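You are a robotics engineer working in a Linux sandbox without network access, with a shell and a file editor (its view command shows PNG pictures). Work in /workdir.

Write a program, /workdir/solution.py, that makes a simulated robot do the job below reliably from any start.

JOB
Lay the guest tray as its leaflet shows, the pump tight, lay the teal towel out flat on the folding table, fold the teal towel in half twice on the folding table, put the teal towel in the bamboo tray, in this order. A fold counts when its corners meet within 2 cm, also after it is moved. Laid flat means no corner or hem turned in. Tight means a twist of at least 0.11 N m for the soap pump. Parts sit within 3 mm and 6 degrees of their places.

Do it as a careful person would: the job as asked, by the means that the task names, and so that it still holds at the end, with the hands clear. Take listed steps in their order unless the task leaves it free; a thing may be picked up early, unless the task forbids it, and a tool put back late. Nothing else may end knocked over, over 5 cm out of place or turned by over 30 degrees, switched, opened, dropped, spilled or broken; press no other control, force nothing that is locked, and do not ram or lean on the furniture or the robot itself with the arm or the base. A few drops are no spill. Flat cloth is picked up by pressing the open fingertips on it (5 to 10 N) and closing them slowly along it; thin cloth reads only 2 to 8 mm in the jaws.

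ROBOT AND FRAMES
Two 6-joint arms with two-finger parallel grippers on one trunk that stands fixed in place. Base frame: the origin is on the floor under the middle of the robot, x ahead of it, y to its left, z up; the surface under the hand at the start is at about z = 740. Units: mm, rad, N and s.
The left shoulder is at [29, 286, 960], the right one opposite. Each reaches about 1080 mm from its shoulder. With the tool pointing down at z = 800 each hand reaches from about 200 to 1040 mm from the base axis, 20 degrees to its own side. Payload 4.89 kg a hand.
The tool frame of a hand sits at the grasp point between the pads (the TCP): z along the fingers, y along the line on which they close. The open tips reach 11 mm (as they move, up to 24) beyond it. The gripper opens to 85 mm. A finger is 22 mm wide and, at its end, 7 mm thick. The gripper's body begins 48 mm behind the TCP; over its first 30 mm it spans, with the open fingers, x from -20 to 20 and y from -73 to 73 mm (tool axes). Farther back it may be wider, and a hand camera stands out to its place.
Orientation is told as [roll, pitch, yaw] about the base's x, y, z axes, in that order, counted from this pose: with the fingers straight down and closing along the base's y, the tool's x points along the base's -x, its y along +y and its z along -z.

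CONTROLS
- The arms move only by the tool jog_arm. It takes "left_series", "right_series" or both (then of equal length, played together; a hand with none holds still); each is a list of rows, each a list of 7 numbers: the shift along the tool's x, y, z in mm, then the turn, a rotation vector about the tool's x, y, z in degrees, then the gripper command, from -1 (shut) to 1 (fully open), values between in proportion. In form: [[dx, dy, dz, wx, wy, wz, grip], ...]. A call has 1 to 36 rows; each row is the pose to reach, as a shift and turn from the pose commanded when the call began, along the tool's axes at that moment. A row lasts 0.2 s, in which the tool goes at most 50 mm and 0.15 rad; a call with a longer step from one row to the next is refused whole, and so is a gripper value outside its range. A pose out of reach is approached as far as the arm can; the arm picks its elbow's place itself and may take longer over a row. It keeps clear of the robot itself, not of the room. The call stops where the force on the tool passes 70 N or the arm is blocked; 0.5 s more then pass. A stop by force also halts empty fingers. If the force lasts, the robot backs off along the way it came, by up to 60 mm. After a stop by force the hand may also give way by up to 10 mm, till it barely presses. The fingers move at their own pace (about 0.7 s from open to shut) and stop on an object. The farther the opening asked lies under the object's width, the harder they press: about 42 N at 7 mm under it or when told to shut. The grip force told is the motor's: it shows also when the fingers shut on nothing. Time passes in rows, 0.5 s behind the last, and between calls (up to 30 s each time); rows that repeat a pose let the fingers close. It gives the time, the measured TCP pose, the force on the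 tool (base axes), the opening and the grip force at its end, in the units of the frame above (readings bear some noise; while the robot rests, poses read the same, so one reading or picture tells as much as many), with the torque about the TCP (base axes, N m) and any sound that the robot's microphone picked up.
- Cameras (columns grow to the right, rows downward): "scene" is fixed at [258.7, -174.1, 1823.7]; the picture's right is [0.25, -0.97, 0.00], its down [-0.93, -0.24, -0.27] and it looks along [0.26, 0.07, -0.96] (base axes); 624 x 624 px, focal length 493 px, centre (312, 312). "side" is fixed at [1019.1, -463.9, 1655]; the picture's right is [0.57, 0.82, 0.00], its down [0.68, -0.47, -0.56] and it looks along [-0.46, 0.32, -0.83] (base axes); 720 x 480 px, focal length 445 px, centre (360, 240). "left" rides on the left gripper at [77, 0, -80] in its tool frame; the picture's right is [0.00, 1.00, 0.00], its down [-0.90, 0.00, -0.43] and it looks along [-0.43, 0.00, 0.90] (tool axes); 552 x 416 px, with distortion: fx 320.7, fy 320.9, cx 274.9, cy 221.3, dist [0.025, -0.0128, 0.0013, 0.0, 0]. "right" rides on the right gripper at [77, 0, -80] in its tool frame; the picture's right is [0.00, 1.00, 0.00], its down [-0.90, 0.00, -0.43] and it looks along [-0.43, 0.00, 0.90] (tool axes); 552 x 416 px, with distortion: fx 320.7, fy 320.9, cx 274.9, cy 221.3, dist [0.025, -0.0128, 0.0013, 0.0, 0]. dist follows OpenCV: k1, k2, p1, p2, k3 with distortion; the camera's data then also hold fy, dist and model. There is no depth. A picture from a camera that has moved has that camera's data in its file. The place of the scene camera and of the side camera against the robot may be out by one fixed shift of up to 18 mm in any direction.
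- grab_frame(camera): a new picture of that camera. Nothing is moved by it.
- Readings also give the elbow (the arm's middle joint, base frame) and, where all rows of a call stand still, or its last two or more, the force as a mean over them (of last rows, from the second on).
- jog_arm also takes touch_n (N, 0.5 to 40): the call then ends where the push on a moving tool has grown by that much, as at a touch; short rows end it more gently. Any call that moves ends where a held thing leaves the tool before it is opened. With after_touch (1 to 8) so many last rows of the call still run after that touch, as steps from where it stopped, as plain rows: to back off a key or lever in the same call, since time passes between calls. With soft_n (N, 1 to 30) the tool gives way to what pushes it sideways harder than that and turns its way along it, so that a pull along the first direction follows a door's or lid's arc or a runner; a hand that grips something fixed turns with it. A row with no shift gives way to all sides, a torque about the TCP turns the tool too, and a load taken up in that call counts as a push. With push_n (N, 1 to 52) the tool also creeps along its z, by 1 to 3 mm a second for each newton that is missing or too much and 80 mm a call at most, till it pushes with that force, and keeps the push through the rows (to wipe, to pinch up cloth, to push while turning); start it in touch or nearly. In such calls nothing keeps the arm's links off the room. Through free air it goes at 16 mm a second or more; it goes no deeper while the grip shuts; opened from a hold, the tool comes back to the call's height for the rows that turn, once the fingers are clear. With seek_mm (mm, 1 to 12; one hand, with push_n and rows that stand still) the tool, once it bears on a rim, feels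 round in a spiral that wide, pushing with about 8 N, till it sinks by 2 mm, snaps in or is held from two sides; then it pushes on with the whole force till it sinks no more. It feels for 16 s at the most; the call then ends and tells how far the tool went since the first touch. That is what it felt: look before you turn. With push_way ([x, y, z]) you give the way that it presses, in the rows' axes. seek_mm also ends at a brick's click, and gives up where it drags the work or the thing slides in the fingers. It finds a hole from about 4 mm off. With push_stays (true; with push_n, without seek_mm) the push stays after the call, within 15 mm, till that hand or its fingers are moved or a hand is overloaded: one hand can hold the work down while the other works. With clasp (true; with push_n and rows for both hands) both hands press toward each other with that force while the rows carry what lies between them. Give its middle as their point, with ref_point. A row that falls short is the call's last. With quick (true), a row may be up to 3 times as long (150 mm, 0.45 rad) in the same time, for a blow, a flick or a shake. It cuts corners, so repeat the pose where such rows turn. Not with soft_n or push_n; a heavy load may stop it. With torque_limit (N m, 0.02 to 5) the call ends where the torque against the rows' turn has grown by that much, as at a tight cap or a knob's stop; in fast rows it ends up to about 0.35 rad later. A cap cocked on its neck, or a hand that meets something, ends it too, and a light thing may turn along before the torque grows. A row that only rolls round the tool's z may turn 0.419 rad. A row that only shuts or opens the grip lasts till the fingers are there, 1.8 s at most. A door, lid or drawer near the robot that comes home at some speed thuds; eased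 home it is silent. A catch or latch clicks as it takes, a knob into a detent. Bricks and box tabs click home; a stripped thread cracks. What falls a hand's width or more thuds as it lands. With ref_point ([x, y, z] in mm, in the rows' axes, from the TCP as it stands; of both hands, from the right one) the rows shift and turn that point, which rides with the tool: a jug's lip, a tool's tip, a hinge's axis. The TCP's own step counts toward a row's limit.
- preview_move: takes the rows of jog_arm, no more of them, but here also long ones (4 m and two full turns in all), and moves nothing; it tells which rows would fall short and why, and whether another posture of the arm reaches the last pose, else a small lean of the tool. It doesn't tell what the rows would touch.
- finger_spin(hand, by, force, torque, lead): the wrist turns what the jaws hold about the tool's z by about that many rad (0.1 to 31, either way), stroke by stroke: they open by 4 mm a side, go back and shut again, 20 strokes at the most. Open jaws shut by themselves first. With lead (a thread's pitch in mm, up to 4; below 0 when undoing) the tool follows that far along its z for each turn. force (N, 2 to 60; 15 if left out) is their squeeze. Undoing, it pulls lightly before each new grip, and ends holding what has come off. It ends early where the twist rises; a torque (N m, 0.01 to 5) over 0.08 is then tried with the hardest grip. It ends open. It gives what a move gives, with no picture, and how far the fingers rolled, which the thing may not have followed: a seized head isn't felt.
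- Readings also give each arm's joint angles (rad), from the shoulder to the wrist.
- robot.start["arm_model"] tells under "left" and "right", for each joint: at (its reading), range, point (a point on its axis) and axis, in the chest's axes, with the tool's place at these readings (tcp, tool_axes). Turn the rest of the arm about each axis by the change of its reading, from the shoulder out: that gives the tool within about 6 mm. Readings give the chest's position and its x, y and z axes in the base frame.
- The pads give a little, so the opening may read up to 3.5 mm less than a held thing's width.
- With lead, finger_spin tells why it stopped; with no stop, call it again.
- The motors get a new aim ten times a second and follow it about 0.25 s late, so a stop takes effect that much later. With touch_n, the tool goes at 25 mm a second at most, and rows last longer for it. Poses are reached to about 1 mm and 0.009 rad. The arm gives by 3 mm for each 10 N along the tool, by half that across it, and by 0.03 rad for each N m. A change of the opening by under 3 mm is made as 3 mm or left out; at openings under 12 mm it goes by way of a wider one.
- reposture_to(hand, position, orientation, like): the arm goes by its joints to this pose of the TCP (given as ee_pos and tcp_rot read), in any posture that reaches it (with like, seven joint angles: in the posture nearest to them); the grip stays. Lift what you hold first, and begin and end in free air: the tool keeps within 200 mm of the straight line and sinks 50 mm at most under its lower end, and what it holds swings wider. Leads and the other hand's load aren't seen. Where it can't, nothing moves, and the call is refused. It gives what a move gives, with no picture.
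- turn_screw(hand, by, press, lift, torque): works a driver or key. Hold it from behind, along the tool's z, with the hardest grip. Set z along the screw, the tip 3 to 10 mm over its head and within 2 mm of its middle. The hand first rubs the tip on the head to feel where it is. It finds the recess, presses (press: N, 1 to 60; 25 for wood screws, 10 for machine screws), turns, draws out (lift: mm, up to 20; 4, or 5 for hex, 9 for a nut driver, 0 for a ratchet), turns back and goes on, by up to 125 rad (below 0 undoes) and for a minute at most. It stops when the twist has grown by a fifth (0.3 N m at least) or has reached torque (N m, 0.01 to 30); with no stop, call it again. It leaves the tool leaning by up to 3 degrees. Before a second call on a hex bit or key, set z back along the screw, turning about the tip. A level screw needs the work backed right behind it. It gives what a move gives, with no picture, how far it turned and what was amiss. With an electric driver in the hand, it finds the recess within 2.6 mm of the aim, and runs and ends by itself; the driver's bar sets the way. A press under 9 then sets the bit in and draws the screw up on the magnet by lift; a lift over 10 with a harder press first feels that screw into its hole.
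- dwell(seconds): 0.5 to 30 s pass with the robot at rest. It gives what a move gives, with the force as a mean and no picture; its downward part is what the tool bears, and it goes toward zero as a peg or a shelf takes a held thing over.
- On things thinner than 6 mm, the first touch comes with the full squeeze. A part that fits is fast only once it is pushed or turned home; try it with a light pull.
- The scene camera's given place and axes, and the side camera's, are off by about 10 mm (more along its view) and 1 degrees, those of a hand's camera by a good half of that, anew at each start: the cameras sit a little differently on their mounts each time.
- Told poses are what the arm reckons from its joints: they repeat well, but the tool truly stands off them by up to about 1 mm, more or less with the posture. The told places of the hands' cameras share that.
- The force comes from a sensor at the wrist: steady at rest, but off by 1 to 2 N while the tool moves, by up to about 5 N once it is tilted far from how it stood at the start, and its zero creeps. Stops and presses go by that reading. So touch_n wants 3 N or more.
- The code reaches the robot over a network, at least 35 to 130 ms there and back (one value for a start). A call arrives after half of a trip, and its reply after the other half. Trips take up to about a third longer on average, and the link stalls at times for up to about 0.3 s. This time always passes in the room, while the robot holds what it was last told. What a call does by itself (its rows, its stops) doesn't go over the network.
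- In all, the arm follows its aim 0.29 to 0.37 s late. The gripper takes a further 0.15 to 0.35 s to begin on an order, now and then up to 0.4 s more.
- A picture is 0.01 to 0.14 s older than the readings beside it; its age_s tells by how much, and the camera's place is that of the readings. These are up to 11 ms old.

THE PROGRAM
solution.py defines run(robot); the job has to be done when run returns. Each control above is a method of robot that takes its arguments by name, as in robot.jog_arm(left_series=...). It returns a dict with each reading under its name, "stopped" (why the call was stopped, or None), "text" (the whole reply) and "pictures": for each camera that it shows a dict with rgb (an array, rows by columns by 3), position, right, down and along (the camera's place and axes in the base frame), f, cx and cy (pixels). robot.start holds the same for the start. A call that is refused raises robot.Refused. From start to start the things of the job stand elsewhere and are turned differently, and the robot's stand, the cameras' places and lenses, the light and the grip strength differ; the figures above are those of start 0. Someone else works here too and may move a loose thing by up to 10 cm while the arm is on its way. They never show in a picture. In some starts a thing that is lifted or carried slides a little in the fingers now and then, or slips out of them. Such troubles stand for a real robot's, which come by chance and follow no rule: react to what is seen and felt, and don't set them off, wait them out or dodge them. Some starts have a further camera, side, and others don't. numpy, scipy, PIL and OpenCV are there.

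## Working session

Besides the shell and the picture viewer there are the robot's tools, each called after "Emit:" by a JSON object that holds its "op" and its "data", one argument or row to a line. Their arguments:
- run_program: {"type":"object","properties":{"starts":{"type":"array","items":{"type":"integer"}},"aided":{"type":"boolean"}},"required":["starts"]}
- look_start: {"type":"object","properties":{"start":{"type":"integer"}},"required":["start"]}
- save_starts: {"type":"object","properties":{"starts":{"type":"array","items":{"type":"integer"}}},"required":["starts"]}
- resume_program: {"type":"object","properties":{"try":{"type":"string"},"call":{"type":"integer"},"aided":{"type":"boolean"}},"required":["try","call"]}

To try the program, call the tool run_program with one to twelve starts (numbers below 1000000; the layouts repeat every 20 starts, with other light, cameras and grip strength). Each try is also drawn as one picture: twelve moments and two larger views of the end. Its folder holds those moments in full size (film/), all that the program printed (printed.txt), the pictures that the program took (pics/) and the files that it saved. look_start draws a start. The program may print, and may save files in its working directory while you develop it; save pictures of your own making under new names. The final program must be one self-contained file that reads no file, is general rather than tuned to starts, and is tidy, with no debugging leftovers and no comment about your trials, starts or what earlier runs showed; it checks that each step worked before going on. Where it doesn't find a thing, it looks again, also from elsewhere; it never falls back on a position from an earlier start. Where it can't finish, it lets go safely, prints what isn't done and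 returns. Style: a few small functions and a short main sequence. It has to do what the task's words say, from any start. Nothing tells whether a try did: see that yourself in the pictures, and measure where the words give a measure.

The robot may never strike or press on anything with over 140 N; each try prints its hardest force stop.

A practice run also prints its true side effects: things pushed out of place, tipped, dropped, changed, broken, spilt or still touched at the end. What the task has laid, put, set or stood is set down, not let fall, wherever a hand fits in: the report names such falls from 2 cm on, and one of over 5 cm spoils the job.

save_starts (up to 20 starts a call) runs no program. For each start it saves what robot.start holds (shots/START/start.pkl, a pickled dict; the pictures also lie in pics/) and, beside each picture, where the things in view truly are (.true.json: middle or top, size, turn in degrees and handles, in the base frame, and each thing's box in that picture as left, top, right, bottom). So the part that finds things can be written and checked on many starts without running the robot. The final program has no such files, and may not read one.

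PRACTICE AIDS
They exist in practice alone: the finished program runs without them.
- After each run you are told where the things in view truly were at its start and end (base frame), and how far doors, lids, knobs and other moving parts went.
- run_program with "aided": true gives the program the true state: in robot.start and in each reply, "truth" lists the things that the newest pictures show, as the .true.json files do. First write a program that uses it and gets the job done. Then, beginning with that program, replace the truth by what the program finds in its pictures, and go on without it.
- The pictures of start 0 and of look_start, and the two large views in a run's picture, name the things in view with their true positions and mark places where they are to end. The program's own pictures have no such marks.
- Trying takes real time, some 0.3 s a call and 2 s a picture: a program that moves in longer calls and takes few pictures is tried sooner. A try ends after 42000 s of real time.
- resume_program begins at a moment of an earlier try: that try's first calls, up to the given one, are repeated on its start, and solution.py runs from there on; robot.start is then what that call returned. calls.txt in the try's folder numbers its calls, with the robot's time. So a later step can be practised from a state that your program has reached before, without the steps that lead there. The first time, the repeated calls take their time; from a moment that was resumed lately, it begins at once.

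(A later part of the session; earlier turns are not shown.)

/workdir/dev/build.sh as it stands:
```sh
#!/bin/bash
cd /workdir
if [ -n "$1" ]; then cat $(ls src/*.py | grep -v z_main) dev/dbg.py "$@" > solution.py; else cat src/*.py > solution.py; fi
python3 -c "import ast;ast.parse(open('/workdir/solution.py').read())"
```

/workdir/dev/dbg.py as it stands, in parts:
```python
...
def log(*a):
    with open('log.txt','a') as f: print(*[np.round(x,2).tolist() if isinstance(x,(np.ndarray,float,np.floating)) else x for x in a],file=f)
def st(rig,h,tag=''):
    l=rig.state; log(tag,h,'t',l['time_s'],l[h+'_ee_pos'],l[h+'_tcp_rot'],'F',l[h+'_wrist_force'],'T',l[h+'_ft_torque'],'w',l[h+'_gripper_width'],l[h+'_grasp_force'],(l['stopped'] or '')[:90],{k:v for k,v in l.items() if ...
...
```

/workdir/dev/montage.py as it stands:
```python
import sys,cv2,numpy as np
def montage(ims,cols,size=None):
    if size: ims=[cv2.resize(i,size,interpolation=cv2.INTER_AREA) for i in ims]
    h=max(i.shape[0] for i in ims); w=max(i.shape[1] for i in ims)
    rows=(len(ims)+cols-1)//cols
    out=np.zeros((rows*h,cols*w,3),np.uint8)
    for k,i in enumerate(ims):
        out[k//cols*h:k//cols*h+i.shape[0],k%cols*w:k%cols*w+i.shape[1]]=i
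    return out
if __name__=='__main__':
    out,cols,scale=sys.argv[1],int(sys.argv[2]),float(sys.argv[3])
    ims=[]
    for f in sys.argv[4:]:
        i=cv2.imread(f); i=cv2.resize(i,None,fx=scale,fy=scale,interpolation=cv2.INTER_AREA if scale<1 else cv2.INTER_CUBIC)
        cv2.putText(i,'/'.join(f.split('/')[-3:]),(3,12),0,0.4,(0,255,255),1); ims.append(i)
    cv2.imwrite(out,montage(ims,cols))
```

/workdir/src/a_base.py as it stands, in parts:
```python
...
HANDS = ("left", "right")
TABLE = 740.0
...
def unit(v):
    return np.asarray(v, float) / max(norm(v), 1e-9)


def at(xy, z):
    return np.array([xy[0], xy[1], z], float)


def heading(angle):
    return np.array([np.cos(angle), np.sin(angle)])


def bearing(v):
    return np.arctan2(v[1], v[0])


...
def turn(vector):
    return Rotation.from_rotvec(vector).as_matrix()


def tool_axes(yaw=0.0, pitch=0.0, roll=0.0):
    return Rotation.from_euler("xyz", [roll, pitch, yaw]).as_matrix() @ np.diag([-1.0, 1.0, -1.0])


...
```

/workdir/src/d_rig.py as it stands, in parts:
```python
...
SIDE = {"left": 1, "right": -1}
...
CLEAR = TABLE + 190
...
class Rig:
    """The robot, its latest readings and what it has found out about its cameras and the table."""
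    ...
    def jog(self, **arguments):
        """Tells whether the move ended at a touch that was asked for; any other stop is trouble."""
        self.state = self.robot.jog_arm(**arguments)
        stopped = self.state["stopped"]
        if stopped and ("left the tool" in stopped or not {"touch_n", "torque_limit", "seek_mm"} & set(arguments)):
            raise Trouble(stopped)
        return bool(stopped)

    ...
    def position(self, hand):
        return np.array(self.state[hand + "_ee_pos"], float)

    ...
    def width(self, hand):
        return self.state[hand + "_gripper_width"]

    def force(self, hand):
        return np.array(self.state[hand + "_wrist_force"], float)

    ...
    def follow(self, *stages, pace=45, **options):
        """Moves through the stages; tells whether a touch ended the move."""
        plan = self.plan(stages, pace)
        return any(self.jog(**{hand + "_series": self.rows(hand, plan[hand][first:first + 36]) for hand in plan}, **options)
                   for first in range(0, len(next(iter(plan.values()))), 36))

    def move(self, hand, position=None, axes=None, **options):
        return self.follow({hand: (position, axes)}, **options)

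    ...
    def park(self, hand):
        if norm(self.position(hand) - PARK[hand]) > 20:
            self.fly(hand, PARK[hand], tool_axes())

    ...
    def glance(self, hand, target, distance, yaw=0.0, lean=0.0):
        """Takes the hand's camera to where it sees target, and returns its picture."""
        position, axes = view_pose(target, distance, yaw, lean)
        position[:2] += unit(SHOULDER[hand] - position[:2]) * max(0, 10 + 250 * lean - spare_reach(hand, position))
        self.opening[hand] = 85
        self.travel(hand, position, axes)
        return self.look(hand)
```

```bash
cd /workdir
cat > dev/tw.py <<'E'

def corners(rig,tag='',cam='scene'):
    r=rig.robot.grab_frame(camera=cam); t=r.get('truth') or []
    t=next((x for x in (t['things'] if isinstance(t,dict) else t) if x['name']=='teal towel'),None)
    if t is None: log(tag,'towel not in view'); return None
    c=np.array(t['own_corners'],float); log('%6.1f'%rig.state['time_s'],tag,c.astype(int).tolist(),'top',t['top_z'],'open',t['lies_open'],{k:v for k,v in t.items() if k not in('name','centre','top_z','own_corners','lies_open','box','corners')} or '')
    return c
def xpinch(rig,grips,w=45,force=7,n=1):
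    "grips: hand -> (xy, axes)"
    for h in grips: rig.opening[h]=w
    rig.follow({h:(at(rig.position(h),max(rig.position(h)[2],CLEAR)),None) for h in grips},{h:(at(p,CLEAR),a) for h,(p,a) in grips.items()},{h:(at(p,800),a) for h,(p,a) in grips.items()})
    for h,(p,a) in grips.items():
        rig.move(h,at(p,745),a,touch_n=4); log('  touch',h,rig.position(h))
    g=w/42.5-1
    rows=[[0,0,0,0,0,0,g]]*2+[[0,0,0,0,0,0,(w+(14-w)*k/(n-1))/42.5-1] for k in range(1,n)]+[[0,0,0,0,0,0,-1]]
    rig.state=rig.robot.jog_arm(**{h+'_series':rows for h in grips},push_n=force)
    for h in grips: rig.opening[h]=0; st(rig,h,'  pinched')
def xlay(rig,ends,way,hang,low=772,pace=20,cams=()):
    "ends: hand->(xy,axes) final; way = direction of the drag"
    rig.follow({h:(at(rig.position(h),TABLE+hang+70),None) for h in ends},pace=25)
    log('  lifted',[rig.width(h) for h in ends])
    rig.follow({h:(at(p-way*(hang+30),TABLE+hang+70),a) for h,(p,a) in ends.items()},pace=25)
    corners(rig,'  hanging','side')
    rig.follow({h:(at(p-way*(hang+10),TABLE+hang+35),a) for h,(p,a) in ends.items()},{h:(at(p-way*15,low+10),a) for h,(p,a) in ends.items()},{h:(at(p,low),a) for h,(p,a) in ends.items()},pace=pace)
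    corners(rig,'  down','side')
def xrelease(rig,hands,w=40):
    for h in hands: rig.opening[h]=w
    rig.jog(**{h+'_series':[[0,0,0,0,0,0,w/42.5-1]] for h in hands})
    rig.follow({h:(at(rig.position(h),CLEAR),None) for h in hands},pace=25)
E
cat > dev/e4.py <<'E'

def run(robot):
    rig=Rig(robot)
    c=corners(rig,'start')
    mid=c.mean(0)[:2]
    e=[unit(c[(k+1)%4]-c[k]+c[(k+2)%4]-c[(k+3)%4])[:2] for k in range(4)]
    side=max(e,key=lambda v:v[1]); b=bearing(side)-np.pi/2
    half=np.abs((c[:,:2]-mid)@side).mean()
    log('half',half,'b',np.degrees(b))
    xpinch(rig,{h:(mid+SIDE[h]*side*(half-16),tool_axes(b-SIDE[h]*np.pi/2)) for h in HANDS},w=45)
    corners(rig,'pinched','side')
    ends={h:(np.array([470,mid[1]+SIDE[h]*(half-16)]),tool_axes(-SIDE[h]*np.pi/2)) for h in HANDS}
    xlay(rig,ends,np.array([-1.,0]),150)
    xrelease(rig,HANDS)
    corners(rig,'fold1','side')
    rig.park('left'); rig.glance('right',at([550,mid[1]],745),330)
E
dev/build.sh dev/tw.py dev/e4.py
```

```text
(no output)
```

Emit:
{"op": "resume_program", "data": {
  "try": "006_start0",
  "call": 27,
  "aided": true
}}

```text
start 0: the program ran to its end; ended at 76 s after 17 calls; force stops 0; side effects: none; picture: runs/020_start0/film.png
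truly, at the start (base frame, mm): bamboo tray middle [556.0, -456.0, 750.0], turned -100.0 degrees; square soap bottle middle [571.0, 256.0, 788.0], turned -95.0 degrees; soap dish middle [483.0, 228.0, 757.0], turned -95.0 degrees; guest soap middle [406.0, 235.0, 755.0], turned -95.0 degrees; soap pump middle [556.0, 187.0, 801.0], turned -95.0 degrees; teal towel middle [594.0, -110.0, 764.0], its own corners [[611.0, -95.0, 743.0], [705.0, -64.0, 754.0], [593.0, -188.0, 782.0], [456.0, -43.0, 743.0]], 24% lying open; folding table top [740.0, -330.0, 740.0], turned -90.0 degrees; bamboo tray top [511.0, -448.0, 745.0], turned -100.0 degrees; soap things tray middle [488.0, 228.0, 773.0], turned -95.0 degrees; guest tray leaflet middle [886.0, -125.0, 873.0], turned -100.0 degrees
truly, at the end (base frame, mm): bamboo tray middle [556.0, -456.0, 750.0], turned -100.0 degrees; square soap bottle middle [571.0, 256.0, 788.0], turned -95.0 degrees; soap dish middle [483.0, 228.0, 757.0], turned -95.0 degrees; guest soap middle [406.0, 235.0, 755.0], turned -95.0 degrees; soap pump middle [556.0, 187.0, 801.0], turned -95.0 degrees; teal towel middle [542.0, -103.0, 746.0], its own corners [[619.0, 47.0, 745.0], [617.0, -250.0, 750.0], [609.0, -251.0, 743.0], [607.0, 46.0, 744.0]], 50% lying open; folding table top [740.0, -330.0, 740.0], turned -90.0 degrees; bamboo tray top [511.0, -448.0, 745.0], turned -100.0 degrees; guest tray leaflet middle [886.0, -125.0, 873.0], turned -100.0 degrees; soap things tray middle [488.0, 228.0, 773.0], turned -95.0 degrees
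```

```bash
cd /workdir && cut -c1-200 runs/020_start0/log.txt; ls runs/020_start0/pics; python3 dev/montage.py view/a.png 3 0.7 $(ls runs/020_start0/pics/*.png | tail -5)
```

```text
  38.6 start [[671, 50, 743], [664, -258, 744], [375, -248, 757], [367, 47, 743]] top 759.0 open 0.98 
half 150.7 b 0.1
  touch left [520.2, 32.6, 765.9]
  touch right [520.1, -236.9, 765.8]
  pinched left t 54.9 [520.0, 32.0, 767.8] [0.009, 0.002, -1.571] F [-1.3, 0.8, 7.2] T [0.04, 0.03, 0.03] w 3.9 41.6  
  pinched right t 54.9 [519.5, -236.6, 767.5] [-0.005, -0.002, 1.572] F [-1.7, -0.7, 6.8] T [0.12, -0.07, 0.01] w 8.1 4.8  
  54.9 pinched [[655, 50, 743], [650, -257, 744], [383, -255, 743], [388, 51, 743]] top 758.0 open 0.9 
  lifted [3.9, 3.9]
  59.2   hanging [[649, 48, 799], [663, -253, 801], [641, -254, 798], [636, 48, 800]] top 949.0 open 0.13 
  63.0   down [[608, 51, 746], [606, -255, 750], [598, -256, 743], [596, 50, 744]] top 763.0 open 0.49 
  66.7 fold1 [[619, 47, 745], [617, -250, 750], [609, -251, 743], [607, 46, 744]] top 759.0 open 0.5 
034_right.json
034_right.png
035_scene.json
035_scene.png
042_side.json
042_side.png
045_side.json
045_side.png
048_side.json
048_side.png
051_side.json
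051_side.png
055_right.json
055_right.png
```

View /workdir/view/a.png

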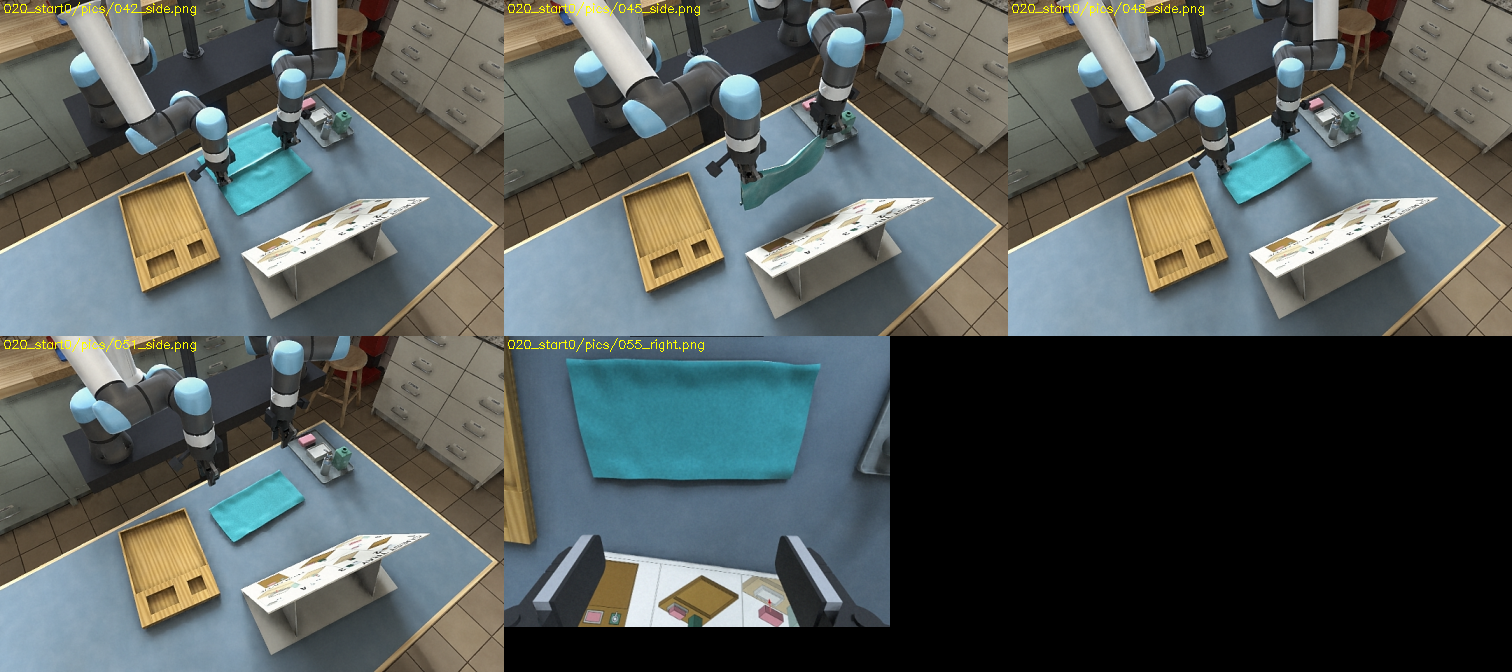

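```bash
cd /workdir && cat > dev/e4.py <<'E'

def run(robot):
    rig=Rig(robot)
    c=corners(rig,'start')
    mid=np.array([542.,-102])
    xpinch(rig,{'right':(mid,tool_axes(0))},w=50)
    corners(rig,'pinched','side')
    rig.move('right',at(mid,830),pace=20); corners(rig,'half up','side')
    ends={'right':(np.array([470,-100]),tool_axes(np.pi/2))}
    xlay(rig,ends,np.array([-1.,0]),150)
    xrelease(rig,['right'])
    corners(rig,'fold2','side')
    rig.park('left'); rig.glance('right',at([550,mid[1]],745),250)
E
dev/build.sh dev/tw.py dev/e4.py; cat > dev/show.sh <<'E'
#!/bin/bash
cd /workdir; d=$(ls -d runs/* | tail -1); cut -c1-${3:-160} $d/log.txt | grep -v touch; python3 dev/montage.py view/a.png 3 ${2:-0.7} $(ls $d/pics/*.png | tail -${1:-6})
E
chmod +x dev/show.sh
```

```text
(no output)
```

Emit:
{"op": "resume_program", "data": {
  "try": "020_start0",
  "call": 55,
  "aided": true
}}

```text
refused: call: 1 to 44 in that try
```

```bash
cd /workdir && dev/show.sh 6
```

```text
  38.6 start [[671, 50, 743], [664, -258, 744], [375, -248, 757], [367, 47, 743]] top 759.0 open 0.98 
half 150.7 b 0.1
  pinched left t 54.9 [520.0, 32.0, 767.8] [0.009, 0.002, -1.571] F [-1.3, 0.8, 7.2] T [0.04, 0.03, 0.03] w 3.9 41.6  
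  pinched right t 54.9 [519.5, -236.6, 767.5] [-0.005, -0.002, 1.572] F [-1.7, -0.7, 6.8] T [0.12, -0.07, 0.01] w 8.1 4.8  
  54.9 pinched [[655, 50, 743], [650, -257, 744], [383, -255, 743], [388, 51, 743]] top 758.0 open 0.9 
  lifted [3.9, 3.9]
  59.2   hanging [[649, 48, 799], [663, -253, 801], [641, -254, 798], [636, 48, 800]] top 949.0 open 0.13 
  63.0   down [[608, 51, 746], [606, -255, 750], [598, -256, 743], [596, 50, 744]] top 763.0 open 0.49 
  66.7 fold1 [[619, 47, 745], [617, -250, 750], [609, -251, 743], [607, 46, 744]] top 759.0 open 0.5 
```

View /workdir/view/a.png

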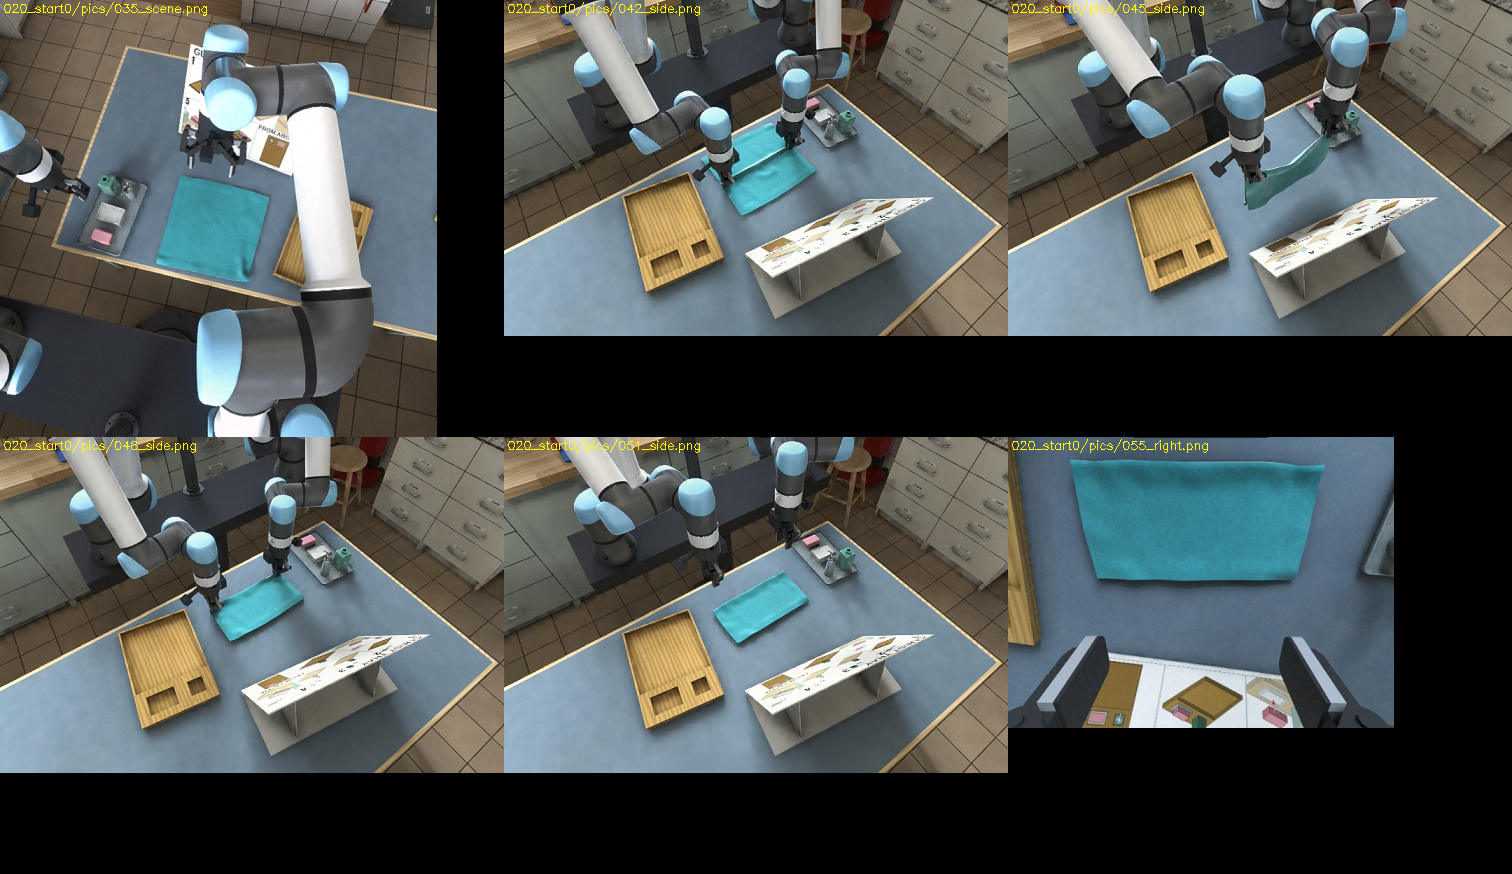

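Emit:
{"op": "resume_program", "data": {
  "try": "020_start0",
  "call": 44,
  "aided": true
}}

```text
start 0: the program ran to its end; ended at 104 s after 17 calls; force stops 0; side effects: none; picture: runs/021_start0/film.png
truly, at the start (base frame, mm): bamboo tray middle [556.0, -456.0, 750.0], turned -100.0 degrees; square soap bottle middle [571.0, 256.0, 788.0], turned -95.0 degrees; soap dish middle [483.0, 228.0, 757.0], turned -95.0 degrees; guest soap middle [406.0, 235.0, 755.0], turned -95.0 degrees; soap pump middle [556.0, 187.0, 801.0], turned -95.0 degrees; teal towel middle [594.0, -110.0, 764.0], its own corners [[611.0, -95.0, 743.0], [705.0, -64.0, 754.0], [593.0, -188.0, 782.0], [456.0, -43.0, 743.0]], 24% lying open; folding table top [740.0, -330.0, 740.0], turned -90.0 degrees; bamboo tray top [511.0, -448.0, 745.0], turned -100.0 degrees; soap things tray middle [488.0, 228.0, 773.0], turned -95.0 degrees; guest tray leaflet middle [886.0, -125.0, 873.0], turned -100.0 degrees
truly, at the end (base frame, mm): bamboo tray middle [556.0, -456.0, 750.0], turned -100.0 degrees; square soap bottle middle [571.0, 256.0, 788.0], turned -95.0 degrees; soap dish middle [483.0, 228.0, 757.0], turned -95.0 degrees; guest soap middle [406.0, 235.0, 755.0], turned -95.0 degrees; soap pump middle [556.0, 187.0, 801.0], turned -95.0 degrees; teal towel middle [543.0, -104.0, 753.0], its own corners [[582.0, -15.0, 745.0], [633.0, -45.0, 754.0], [627.0, -40.0, 749.0], [617.0, -37.0, 743.0]], 27% lying open; folding table top [740.0, -330.0, 740.0], turned -90.0 degrees; bamboo tray top [511.0, -448.0, 745.0], turned -100.0 degrees; guest tray leaflet middle [886.0, -125.0, 873.0], turned -100.0 degrees; soap things tray middle [488.0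, 228.0, 773.0], turned -95.0 degrees
```

```bash
cd /workdir && dev/show.sh 6 0.6
```

```text
  76.0 start [[619, 47, 745], [617, -250, 750], [609, -251, 743], [607, 46, 744]] top 759.0 open 0.5 
  pinched right t 83.4 [543.0, -102.2, 770.8] [-0.002, -0.002, 0.0] F [0.6, -0.1, 8.3] T [0.01, -0.04, 0.05] w 8.7 37.6  
  83.4 pinched [[621, 31, 745], [614, -239, 750], [607, -240, 743], [611, 30, 743]] top 782.0 open 0.45 
  84.8 half up [[630, -1, 745], [612, -216, 750], [604, -218, 743], [620, -1, 743]] top 822.0 open 0.39 
  lifted [8.1]
  90.6   hanging [[619, -16, 813], [677, -43, 795], [659, -34, 794], [627, -39, 794]] top 951.0 open 0.1 
  94.4   down [[567, -14, 745], [620, -44, 754], [613, -38, 749], [603, -35, 743]] top 780.0 open 0.26 
  99.5 fold2 [[582, -15, 745], [633, -45, 754], [627, -40, 749], [617, -37, 743]] top 772.0 open 0.27 
```

View /workdir/view/a.png

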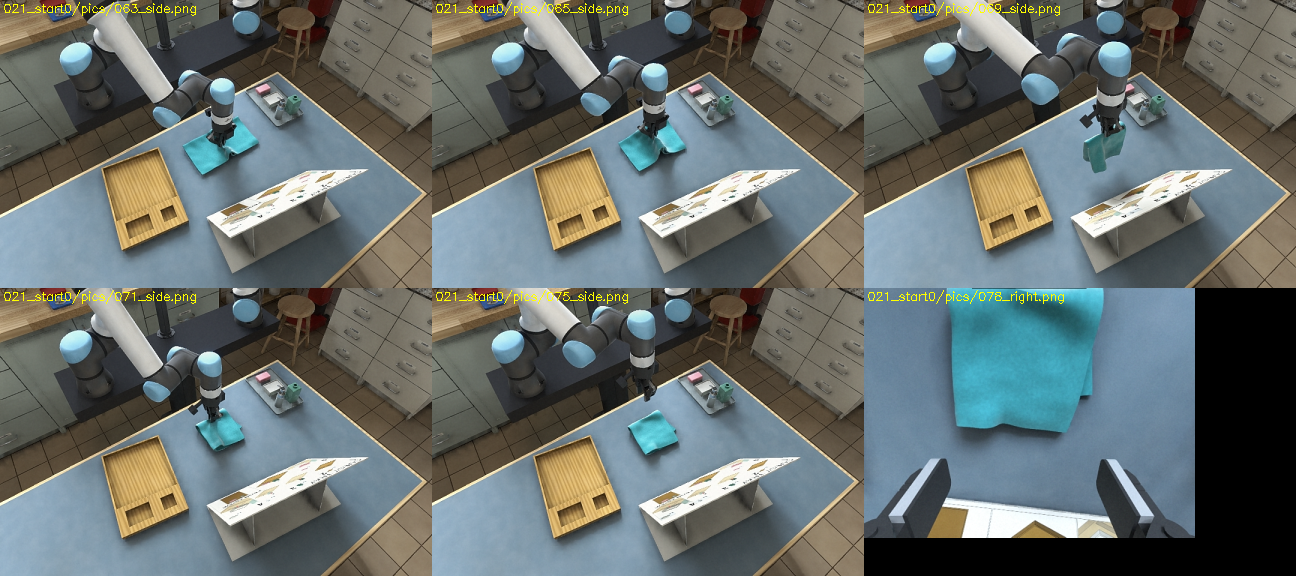

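```bash
cd /workdir && cat > dev/e4.py <<'E'

def run(robot):
    rig=Rig(robot)
    c=corners(rig,'start')
    mid=c.mean(0)[:2]+[5,0]
    half=151
    xpinch(rig,{h:(mid+[0,SIDE[h]*(half-16)],tool_axes(-np.pi/2)) for h in HANDS},w=45)
    rig.follow({h:(at(rig.position(h),TABLE+220),None) for h in HANDS},pace=25)
    mid=np.array([530.,-10])
    rig.follow(*[{h:(at(mid+SIDE[h]*(half-16)*heading(np.pi/2+a),TABLE+220),tool_axes(a-np.pi/2)) for h in HANDS} for a in np.linspace(0,np.pi/2,8)],pace=25)
    ends={h:(np.array([530-SIDE[h]*(half-16),-170]),tool_axes(0)) for h in HANDS}
    xlay(rig,ends,np.array([0,-1.]),150)
    xrelease(rig,HANDS)
    c=corners(rig,'fold1','side')
    mid=np.array([c[:,0].mean()+5,c[:,1].mean()-74])
    xpinch(rig,{h:(mid+[0,SIDE[h]*60],tool_axes(-SIDE[h]*np.pi/2)) for h in HANDS},w=50)
    corners(rig,'pinched','side')
    ends={h:(np.array([450,mid[1]+SIDE[h]*60]),tool_axes(-SIDE[h]*np.pi/2)) for h in HANDS}
    xlay(rig,ends,np.array([-1.,0]),150,low=776)
    xrelease(rig,HANDS)
    c=corners(rig,'fold2','side')
    rig.park('left'); rig.glance('right',at([520,mid[1]],745),280)
E
dev/build.sh dev/tw.py dev/e4.py
```

```text
(no output)
```

Emit:
{"op": "resume_program", "data": {
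  "try": "006_start0",
  "call": 27,
  "aided": true
}}

```text
start 0: the program ran to its end; ended at 106 s after 31 calls; force stops 0; side effects: none; picture: runs/022_start0/film.png
truly, at the start (base frame, mm): bamboo tray middle [556.0, -456.0, 750.0], turned -100.0 degrees; square soap bottle middle [571.0, 256.0, 788.0], turned -95.0 degrees; soap dish middle [483.0, 228.0, 757.0], turned -95.0 degrees; guest soap middle [406.0, 235.0, 755.0], turned -95.0 degrees; soap pump middle [556.0, 187.0, 801.0], turned -95.0 degrees; teal towel middle [594.0, -110.0, 764.0], its own corners [[611.0, -95.0, 743.0], [705.0, -64.0, 754.0], [593.0, -188.0, 782.0], [456.0, -43.0, 743.0]], 24% lying open; folding table top [740.0, -330.0, 740.0], turned -90.0 degrees; bamboo tray top [511.0, -448.0, 745.0], turned -100.0 degrees; soap things tray middle [488.0, 228.0, 773.0], turned -95.0 degrees; guest tray leaflet middle [886.0, -125.0, 873.0], turned -100.0 degrees
truly, at the end (base frame, mm): bamboo tray middle [556.0, -456.0, 750.0], turned -100.0 degrees; square soap bottle middle [571.0, 256.0, 788.0], turned -95.0 degrees; soap dish middle [483.0, 228.0, 757.0], turned -95.0 degrees; guest soap middle [406.0, 235.0, 755.0], turned -95.0 degrees; soap pump middle [556.0, 187.0, 801.0], turned -95.0 degrees; teal towel middle [508.0, -101.0, 753.0], its own corners [[554.0, -23.0, 743.0], [586.0, -32.0, 756.0], [584.0, -30.0, 750.0], [596.0, -43.0, 743.0]], 27% lying open; folding table top [740.0, -330.0, 740.0], turned -90.0 degrees; bamboo tray top [511.0, -448.0, 745.0], turned -100.0 degrees; guest tray leaflet middle [886.0, -125.0, 873.0], turned -100.0 degrees; soap things tray middle [488.0, 228.0, 773.0], turned -95.0 degrees
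```

```bash
cd /workdir && dev/show.sh 6 0.6; tail -1 $(ls -d runs/* | tail -1)/calls.txt | cut -c1-80
```

```text
  38.6 start [[671, 50, 743], [664, -258, 744], [375, -248, 757], [367, 47, 743]] top 759.0 open 0.98 
  pinched left t 55.0 [524.2, 32.1, 768.0] [0.009, 0.005, -1.57] F [-1.0, 0.6, 7.3] T [0.03, 0.04, -0.01] w 5.5 7.8  
  pinched right t 55.0 [525.5, -237.0, 767.5] [0.002, 0.0, -1.567] F [-0.3, -0.3, 7.0] T [0.02, 0.01, -0.01] w 4.4 26.1  
  lifted [5.3, 3.9]
  64.8   hanging [[386, 11, 795], [687, 18, 814], [679, 9, 784], [375, 4, 799]] top 949.0 open 0.1 
  68.6   down [[383, -28, 747], [689, -50, 749], [680, -37, 744], [373, -41, 746]] top 762.0 open 0.51 
  72.3 fold1 [[388, -18, 747], [686, -39, 749], [676, -27, 744], [378, -29, 746]] top 757.0 open 0.5 
  pinched left t 85.0 [538.0, -42.6, 772.4] [0.002, 0.002, -1.567] F [-1.0, -0.9, 9.7] T [0.01, 0.14, 0.02] w 9.2 40.2  
  pinched right t 85.0 [537.8, -161.7, 770.0] [-0.002, -0.007, 1.565] F [1.6, -0.2, 6.2] T [0.12, -0.07, -0.02] w 7.6 38.7  
  85.0 pinched [[408, -19, 747], [665, -40, 750], [658, -28, 744], [393, -31, 746]] top 768.0 open 0.45 
  lifted [8.1, 7.6]
  88.9   hanging [[625, -23, 811], [644, -36, 810], [631, -29, 809], [617, -41, 786]] top 956.0 open 0.09 
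  92.7   down [[545, -23, 743], [577, -32, 757], [574, -30, 751], [587, -44, 743]] top 775.0 open 0.25 
  97.2 fold2 [[554, -23, 743], [586, -32, 756], [584, -30, 750], [596, -43, 743]] top 780.0 open 0.27 
58 105.8 s grab_frame
```

View /workdir/view/a.png

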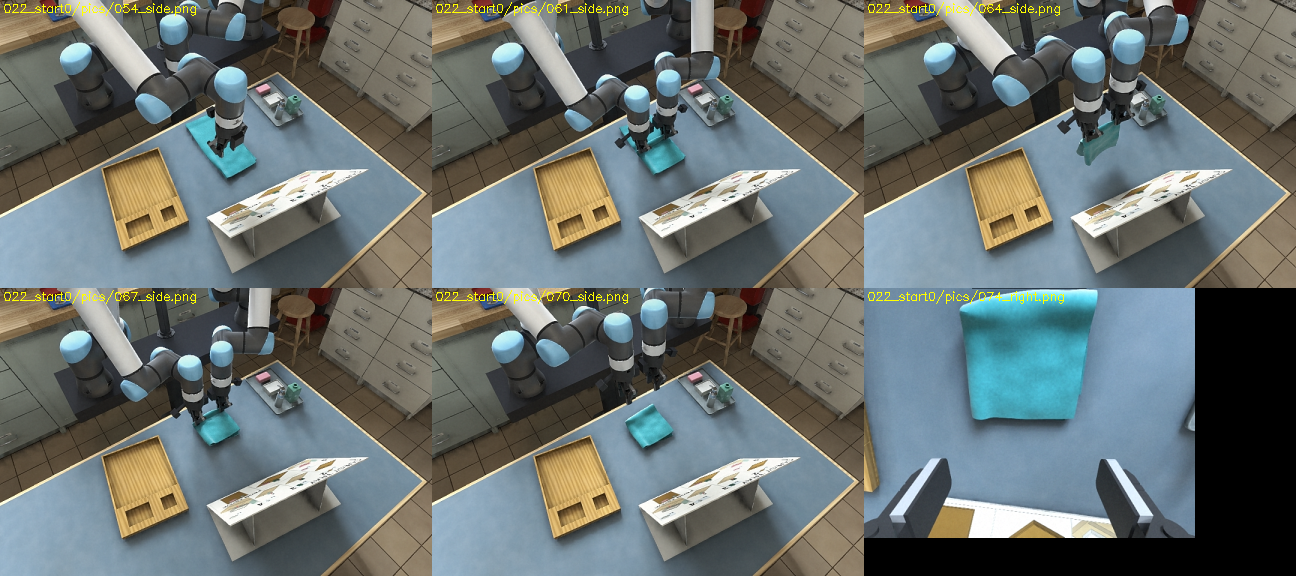

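```bash
cd /workdir && cat >> dev/tw.py <<'E'

def pair(mid,a,gap,z,tilt=0):
    "hands either side of mid; a=0: side by side, towel trails toward +x"
    return {h:(at(mid+SIDE[h]*gap/2*heading(np.pi/2+a),z),turn(-tilt*at(heading(np.pi/2+a),0))@tool_axes(a-SIDE[h]*np.pi/2)) for h in HANDS}
def tips(poses): return {h:(p-24*a[:,2],a) for h,(p,a) in poses.items()}
def xfold(rig,mid,a,gap,end,w,tilt,low,tag):
    xpinch(rig,{h:(p[:2],x) for h,(p,x) in pair(mid,a,gap,0).items()},w=w)
    corners(rig,'  pinched','side')
    rig.follow(pair(mid,a,gap,TABLE+220),pace=25)
    far=end+[160,0]
    rig.follow(*[pair(mid+(far-mid)*s,a*(1-s),gap,TABLE+220) for s in np.linspace(0,1,8)[1:]],pace=25)
    log('  lifted',[rig.width(h) for h in HANDS]); corners(rig,'  hanging','side')
    rig.follow(*[tips(pair(far+(end-far)*s,0,gap,TABLE+165+(low-TABLE-165)*min(1,s*1.1),tilt*min(1,s*1.3))) for s in np.linspace(0,1,12)],pace=20)
    corners(rig,'  down','side'); st(rig,'left'); st(rig,'right')
    for h in HANDS: rig.opening[h]=22
    rig.jog(**{h+'_series':[[0,0,0,0,0,0,22/42.5-1]] for h in HANDS})
    rig.follow({h:(rig.position(h)+[-40,0,8],None) for h in HANDS},{h:(rig.position(h)+[-60,0,100],None) for h in HANDS},pair(end,0,max(gap,200),CLEAR),pace=25)
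    return corners(rig,tag,'side')
E
cat > dev/e4.py <<'E'

def run(robot):
    rig=Rig(robot)
    c=corners(rig,'start')
    c=xfold(rig,np.array([516.,-103]),-0.02,270,np.array([500.,-100]),45,0.87,755,'fold1')
    m=c[:,:2].mean(0)-[74,0]
    c=xfold(rig,m,-np.pi/2,120,np.array([500.,-100]),50,0.87,758,'fold2')
    rig.park('left'); rig.glance('right',at([560,-100],745),280)
E
dev/build.sh dev/tw.py dev/e4.py
```

```text
(no output)
```

Emit:
{"op": "resume_program", "data": {
  "try": "006_start0",
  "call": 27,
  "aided": true
}}

```text
start 0: the program crashed; ended at 73 s after 15 calls; force stops 0; side effects: none; picture: runs/023_start0/film.png
truly, at the start (base frame, mm): bamboo tray middle [556.0, -456.0, 750.0], turned -100.0 degrees; square soap bottle middle [571.0, 256.0, 788.0], turned -95.0 degrees; soap dish middle [483.0, 228.0, 757.0], turned -95.0 degrees; guest soap middle [406.0, 235.0, 755.0], turned -95.0 degrees; soap pump middle [556.0, 187.0, 801.0], turned -95.0 degrees; teal towel middle [594.0, -110.0, 764.0], its own corners [[611.0, -95.0, 743.0], [705.0, -64.0, 754.0], [593.0, -188.0, 782.0], [456.0, -43.0, 743.0]], 24% lying open; folding table top [740.0, -330.0, 740.0], turned -90.0 degrees; bamboo tray top [511.0, -448.0, 745.0], turned -100.0 degrees; soap things tray middle [488.0, 228.0, 773.0], turned -95.0 degrees; guest tray leaflet middle [886.0, -125.0, 873.0], turned -100.0 degrees
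truly, at the end (base frame, mm): bamboo tray middle [556.0, -456.0, 750.0], turned -100.0 degrees; square soap bottle middle [571.0, 256.0, 788.0], turned -95.0 degrees; soap dish middle [483.0, 228.0, 757.0], turned -95.0 degrees; guest soap middle [406.0, 235.0, 755.0], turned -95.0 degrees; soap pump middle [556.0, 187.0, 801.0], turned -95.0 degrees; teal towel middle [565.0, -99.0, 747.0], its own corners [[637.0, 57.0, 743.0], [638.0, -250.0, 750.0], [630.0, -254.0, 743.0], [623.0, 52.0, 744.0]], 51% lying open; folding table top [740.0, -330.0, 740.0], turned -90.0 degrees; bamboo tray top [511.0, -448.0, 745.0], turned -100.0 degrees; guest tray leaflet middle [886.0, -125.0, 873.0], turned -100.0 degrees; soap things tray middle [488.0, 228.0, 773.0], turned -95.0 degrees
Traceback (most recent call last):
  File "solution.py", line 1120, in run
    c=xfold(rig,m,-np.pi/2,120,np.array([500.,-100]),50,0.87,758,'fold2')
  File "solution.py", line 1102, in xfold
    xpinch(rig,{h:(p[:2],x) for h,(p,x) in pair(mid,a,gap,0).items()},w=w)
    ~~~~~~^^^^^^^^^^^^^^^^^^^^^^^^^^^^^^^^^^^^^^^^^^^^^^^^^^^^^^^^^^^^^^^^
  File "solution.py", line 1077, in xpinch
    rig.follow({h:(at(rig.position(h),max(rig.position(h)[2],CLEAR)),None) for h in grips},{h:(at(p,CLEAR),a) for h,(p,a) in grips.items()},{h:(at(p,800),a) for h,(p,a) in grips.items()})
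    ~~~~~~~~~~^^^^^^^^^^^^^^^^^^^^^^^^^^^^^^^^^^^^^^^^^^^^^^^^^^^^^^^^^^^^^^^^^^^^^^^^^^^^^^^^^^^^^^^^^^^^^^^^^^^^^^^^^^^^^^^^^^^^^^^^^^^^^^^^^^^^^^^^^^^^^^^^^^^^^^^^^^^^^^^^^^^^^^^^^^^^^
  File "solution.py", line 532, in follow
    return any(self.jog(**{hand + "_series": self.rows(hand, plan[hand][first:first + 36]) for hand in plan}, **options)
  File "solution.py", line 532, in <genexpr>
    return any(self.jog(**{hand + "_series": self.rows(hand, plan[hand][first:first + 36]) for hand in plan}, **options)
               ~~~~~~~~^^^^^^^^^^^^^^^^^^^^^^^^^^^^^^^^^^^^^^^^^^^^^^^^^^^^^^^^^^^^^^^^^^^^^^^^^^^^^^^^^^^^^^^^^^^^^^^^^
  File "solution.py", line 474, in jog
    raise Trouble(stopped)
<run_path>.Trouble: stopped in row 16 (left hand): the arm was blocked (arm near the other arm); the commanded pose is now the measured one
```

```bash
cd /workdir && dev/show.sh 6 0.6 140; tail -1 $(ls -d runs/* | tail -1)/calls.txt | cut -c1-80
```

```text
  38.6 start [[671, 50, 743], [664, -258, 744], [375, -248, 757], [367, 47, 743]] top 759.0 open 0.98 
  pinched left t 53.2 [518.9, 31.0, 767.7] [0.006, 0.0, -1.59] F [-1.6, 0.5, 7.1] T [0.04, 0.03, 0.03] w 3.9 41.4  
  pinched right t 53.2 [514.8, -237.5, 767.4] [0.0, -0.005, 1.551] F [0.0, -0.7, 6.2] T [0.09, 0.03, 0.0] w 3.9 39.0  
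  53.2   pinched [[654, 51, 743], [648, -256, 744], [381, -255, 743], [387, 51, 743]] top 758.0 open 0.91 
  lifted [3.9, 3.9]
  57.8   hanging [[659, 53, 799], [672, -248, 798], [653, -253, 798], [650, 50, 800]] top 949.0 open 0.11 
  63.2   down [[637, 57, 743], [637, -250, 750], [629, -253, 743], [623, 52, 744]] top 766.0 open 0.51 
 left t 63.2 [481.0, 35.1, 770.4] [0.865, 0.004, -1.569] F [1.8, 0.7, 1.5] T [-0.08, 0.43, -0.08] w 3.9 42.0  
 right t 63.2 [481.2, -235.9, 770.0] [-0.869, 0.0, 1.571] F [1.3, -0.9, -1.5] T [0.09, 0.03, 0.08] w 3.9 38.4  
  68.3 fold1 [[637, 57, 743], [638, -250, 750], [630, -254, 743], [623, 52, 744]] top 767.0 open 0.51 
42 72.5 s jog_arm
```

View /workdir/view/a.png

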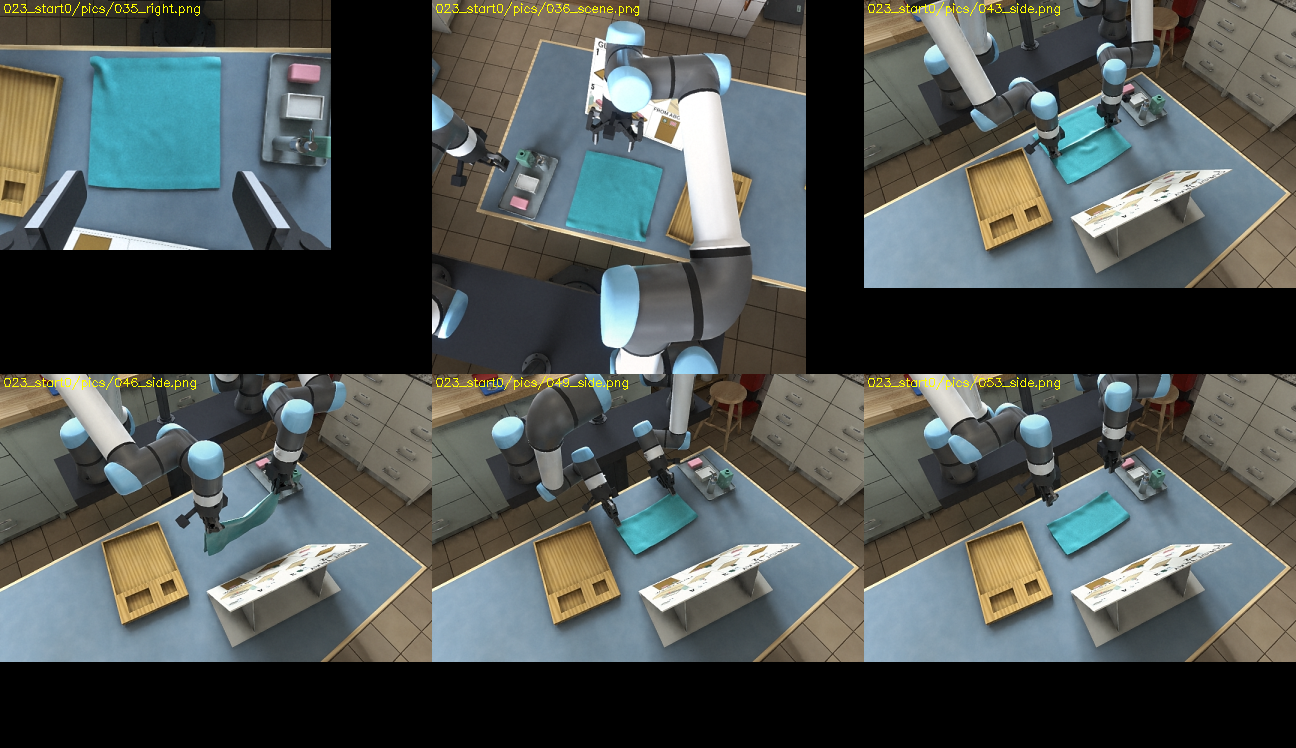

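```bash
cd /workdir && python3 - <<'E'
import re
s=open('dev/tw.py').read()
s=s.replace("""    corners(rig,'  pinched','side')
    rig.follow(pair""","""    corners(rig,'  pinched','left')
    rig.follow(pair""").replace("""corners(rig,'  hanging','side')
    rig.follow(*[tips""","""corners(rig,'  hanging','left')
    rig.follow(*[tips""").replace("""corners(rig,'  down','side'); st(rig,'left'); st(rig,'right')""","""corners(rig,'  down','left'); log('   F',rig.force('left'),rig.force('right'))""").replace("""def xfold(rig,mid,a,gap,end,w,tilt,low,tag):
""","""def xfold(rig,mid,a,gap,end,w,tilt,low,tag):
    if a<-0.5: rig.follow(*[pair(mid,a*s,220,CLEAR) for s in np.linspace(0,1,6)])
""").replace("""h in grips: rig.opening[h]=0; st(rig,h,'  pinched')""","""h in grips: rig.opening[h]=0""")
open('dev/tw.py','w').write(s)
E
cat > dev/e4.py <<'E'

def run(robot):
    rig=Rig(robot)
    try:
        c=xfold(rig,np.array([516.,-103]),-0.02,270,np.array([500.,-100]),80,0.87,755,'fold1')
        m=c[:,:2].mean(0)-[74,0]
        c=xfold(rig,m,-np.pi/2,122,np.array([500.,-100]),80,0.87,758,'fold2')
    except Trouble as t: log(t); st(rig,'left'); st(rig,'right')
E
dev/build.sh dev/tw.py dev/e4.py
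```

```text
(no output)
```

Emit:
{"op": "resume_program", "data": {
  "try": "006_start0",
  "call": 27,
  "aided": true
}}

```text
start 0: the program ran to its end; ended at 98 s after 27 calls; force stops 0; side effects: none; picture: runs/024_start0/film.png
truly, at the start (base frame, mm): bamboo tray middle [556.0, -456.0, 750.0], turned -100.0 degrees; square soap bottle middle [571.0, 256.0, 788.0], turned -95.0 degrees; soap dish middle [483.0, 228.0, 757.0], turned -95.0 degrees; guest soap middle [406.0, 235.0, 755.0], turned -95.0 degrees; soap pump middle [556.0, 187.0, 801.0], turned -95.0 degrees; teal towel middle [594.0, -110.0, 764.0], its own corners [[611.0, -95.0, 743.0], [705.0, -64.0, 754.0], [593.0, -188.0, 782.0], [456.0, -43.0, 743.0]], 24% lying open; folding table top [740.0, -330.0, 740.0], turned -90.0 degrees; bamboo tray top [511.0, -448.0, 745.0], turned -100.0 degrees; soap things tray middle [488.0, 228.0, 773.0], turned -95.0 degrees; guest tray leaflet middle [886.0, -125.0, 873.0], turned -100.0 degrees
truly, at the end (base frame, mm): bamboo tray middle [556.0, -456.0, 750.0], turned -100.0 degrees; square soap bottle middle [571.0, 256.0, 788.0], turned -95.0 degrees; soap dish middle [483.0, 228.0, 757.0], turned -95.0 degrees; guest soap middle [406.0, 235.0, 755.0], turned -95.0 degrees; soap pump middle [556.0, 187.0, 801.0], turned -95.0 degrees; teal towel middle [524.0, -100.0, 746.0], its own corners [[597.0, 53.0, 747.0], [598.0, -249.0, 750.0], [595.0, -249.0, 744.0], [588.0, 52.0, 744.0]], 51% lying open; folding table top [740.0, -330.0, 740.0], turned -90.0 degrees; bamboo tray top [511.0, -448.0, 745.0], turned -100.0 degrees; soap things tray middle [488.0, 228.0, 773.0], turned -95.0 degrees; guest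 tray leaflet middle [886.0, -125.0, 873.0], turned -100.0 degrees
```

```bash
cd /workdir && d=$(ls -d runs/* | tail -1); grep -v touch $d/log.txt | cut -c1-150; python3 dev/montage.py view/a.png 3 0.8 $(ls $d/pics/*left.png | tail -6); tail -1 $d/calls.txt | cut -c1-80
```

```text
  53.9   pinched [[640, 51, 743], [632, -256, 744], [398, -252, 743], [405, 53, 743]] top 772.0 open 0.81 
  lifted [4.4, 4.4]
  58.4   hanging [[650, 51, 815], [675, -249, 818], [649, -252, 815], [644, 50, 816]] top 965.0 open 0.11 
  63.8   down [[623, 55, 746], [620, -252, 750], [617, -252, 744], [612, 53, 743]] top 775.0 open 0.5 
   F [1.9, 1.1, 1.5] [0.4, -0.6, -1.9]
  68.7 fold1 [[623, 55, 746], [621, -252, 750], [618, -252, 744], [612, 53, 744]] top 755.0 open 0.51 
  81.0   pinched [[623, 55, 746], [621, -252, 750], [618, -252, 744], [612, 53, 744]] top 755.0 open 0.51 
  lifted [0.0, 0.0]
  87.1   hanging [[623, 55, 746], [621, -252, 750], [618, -252, 744], [612, 53, 744]] top 755.0 open 0.51 
  92.5   down [[623, 55, 746], [621, -252, 750], [618, -252, 744], [612, 53, 744]] top 755.0 open 0.51 
   F [1.8, 1.3, 1.2] [0.3, 0.3, -1.9]
  97.7 fold2 [[597, 53, 747], [598, -249, 750], [595, -249, 744], [588, 52, 744]] top 752.0 open 0.51 
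54 97.7 s grab_frame
```

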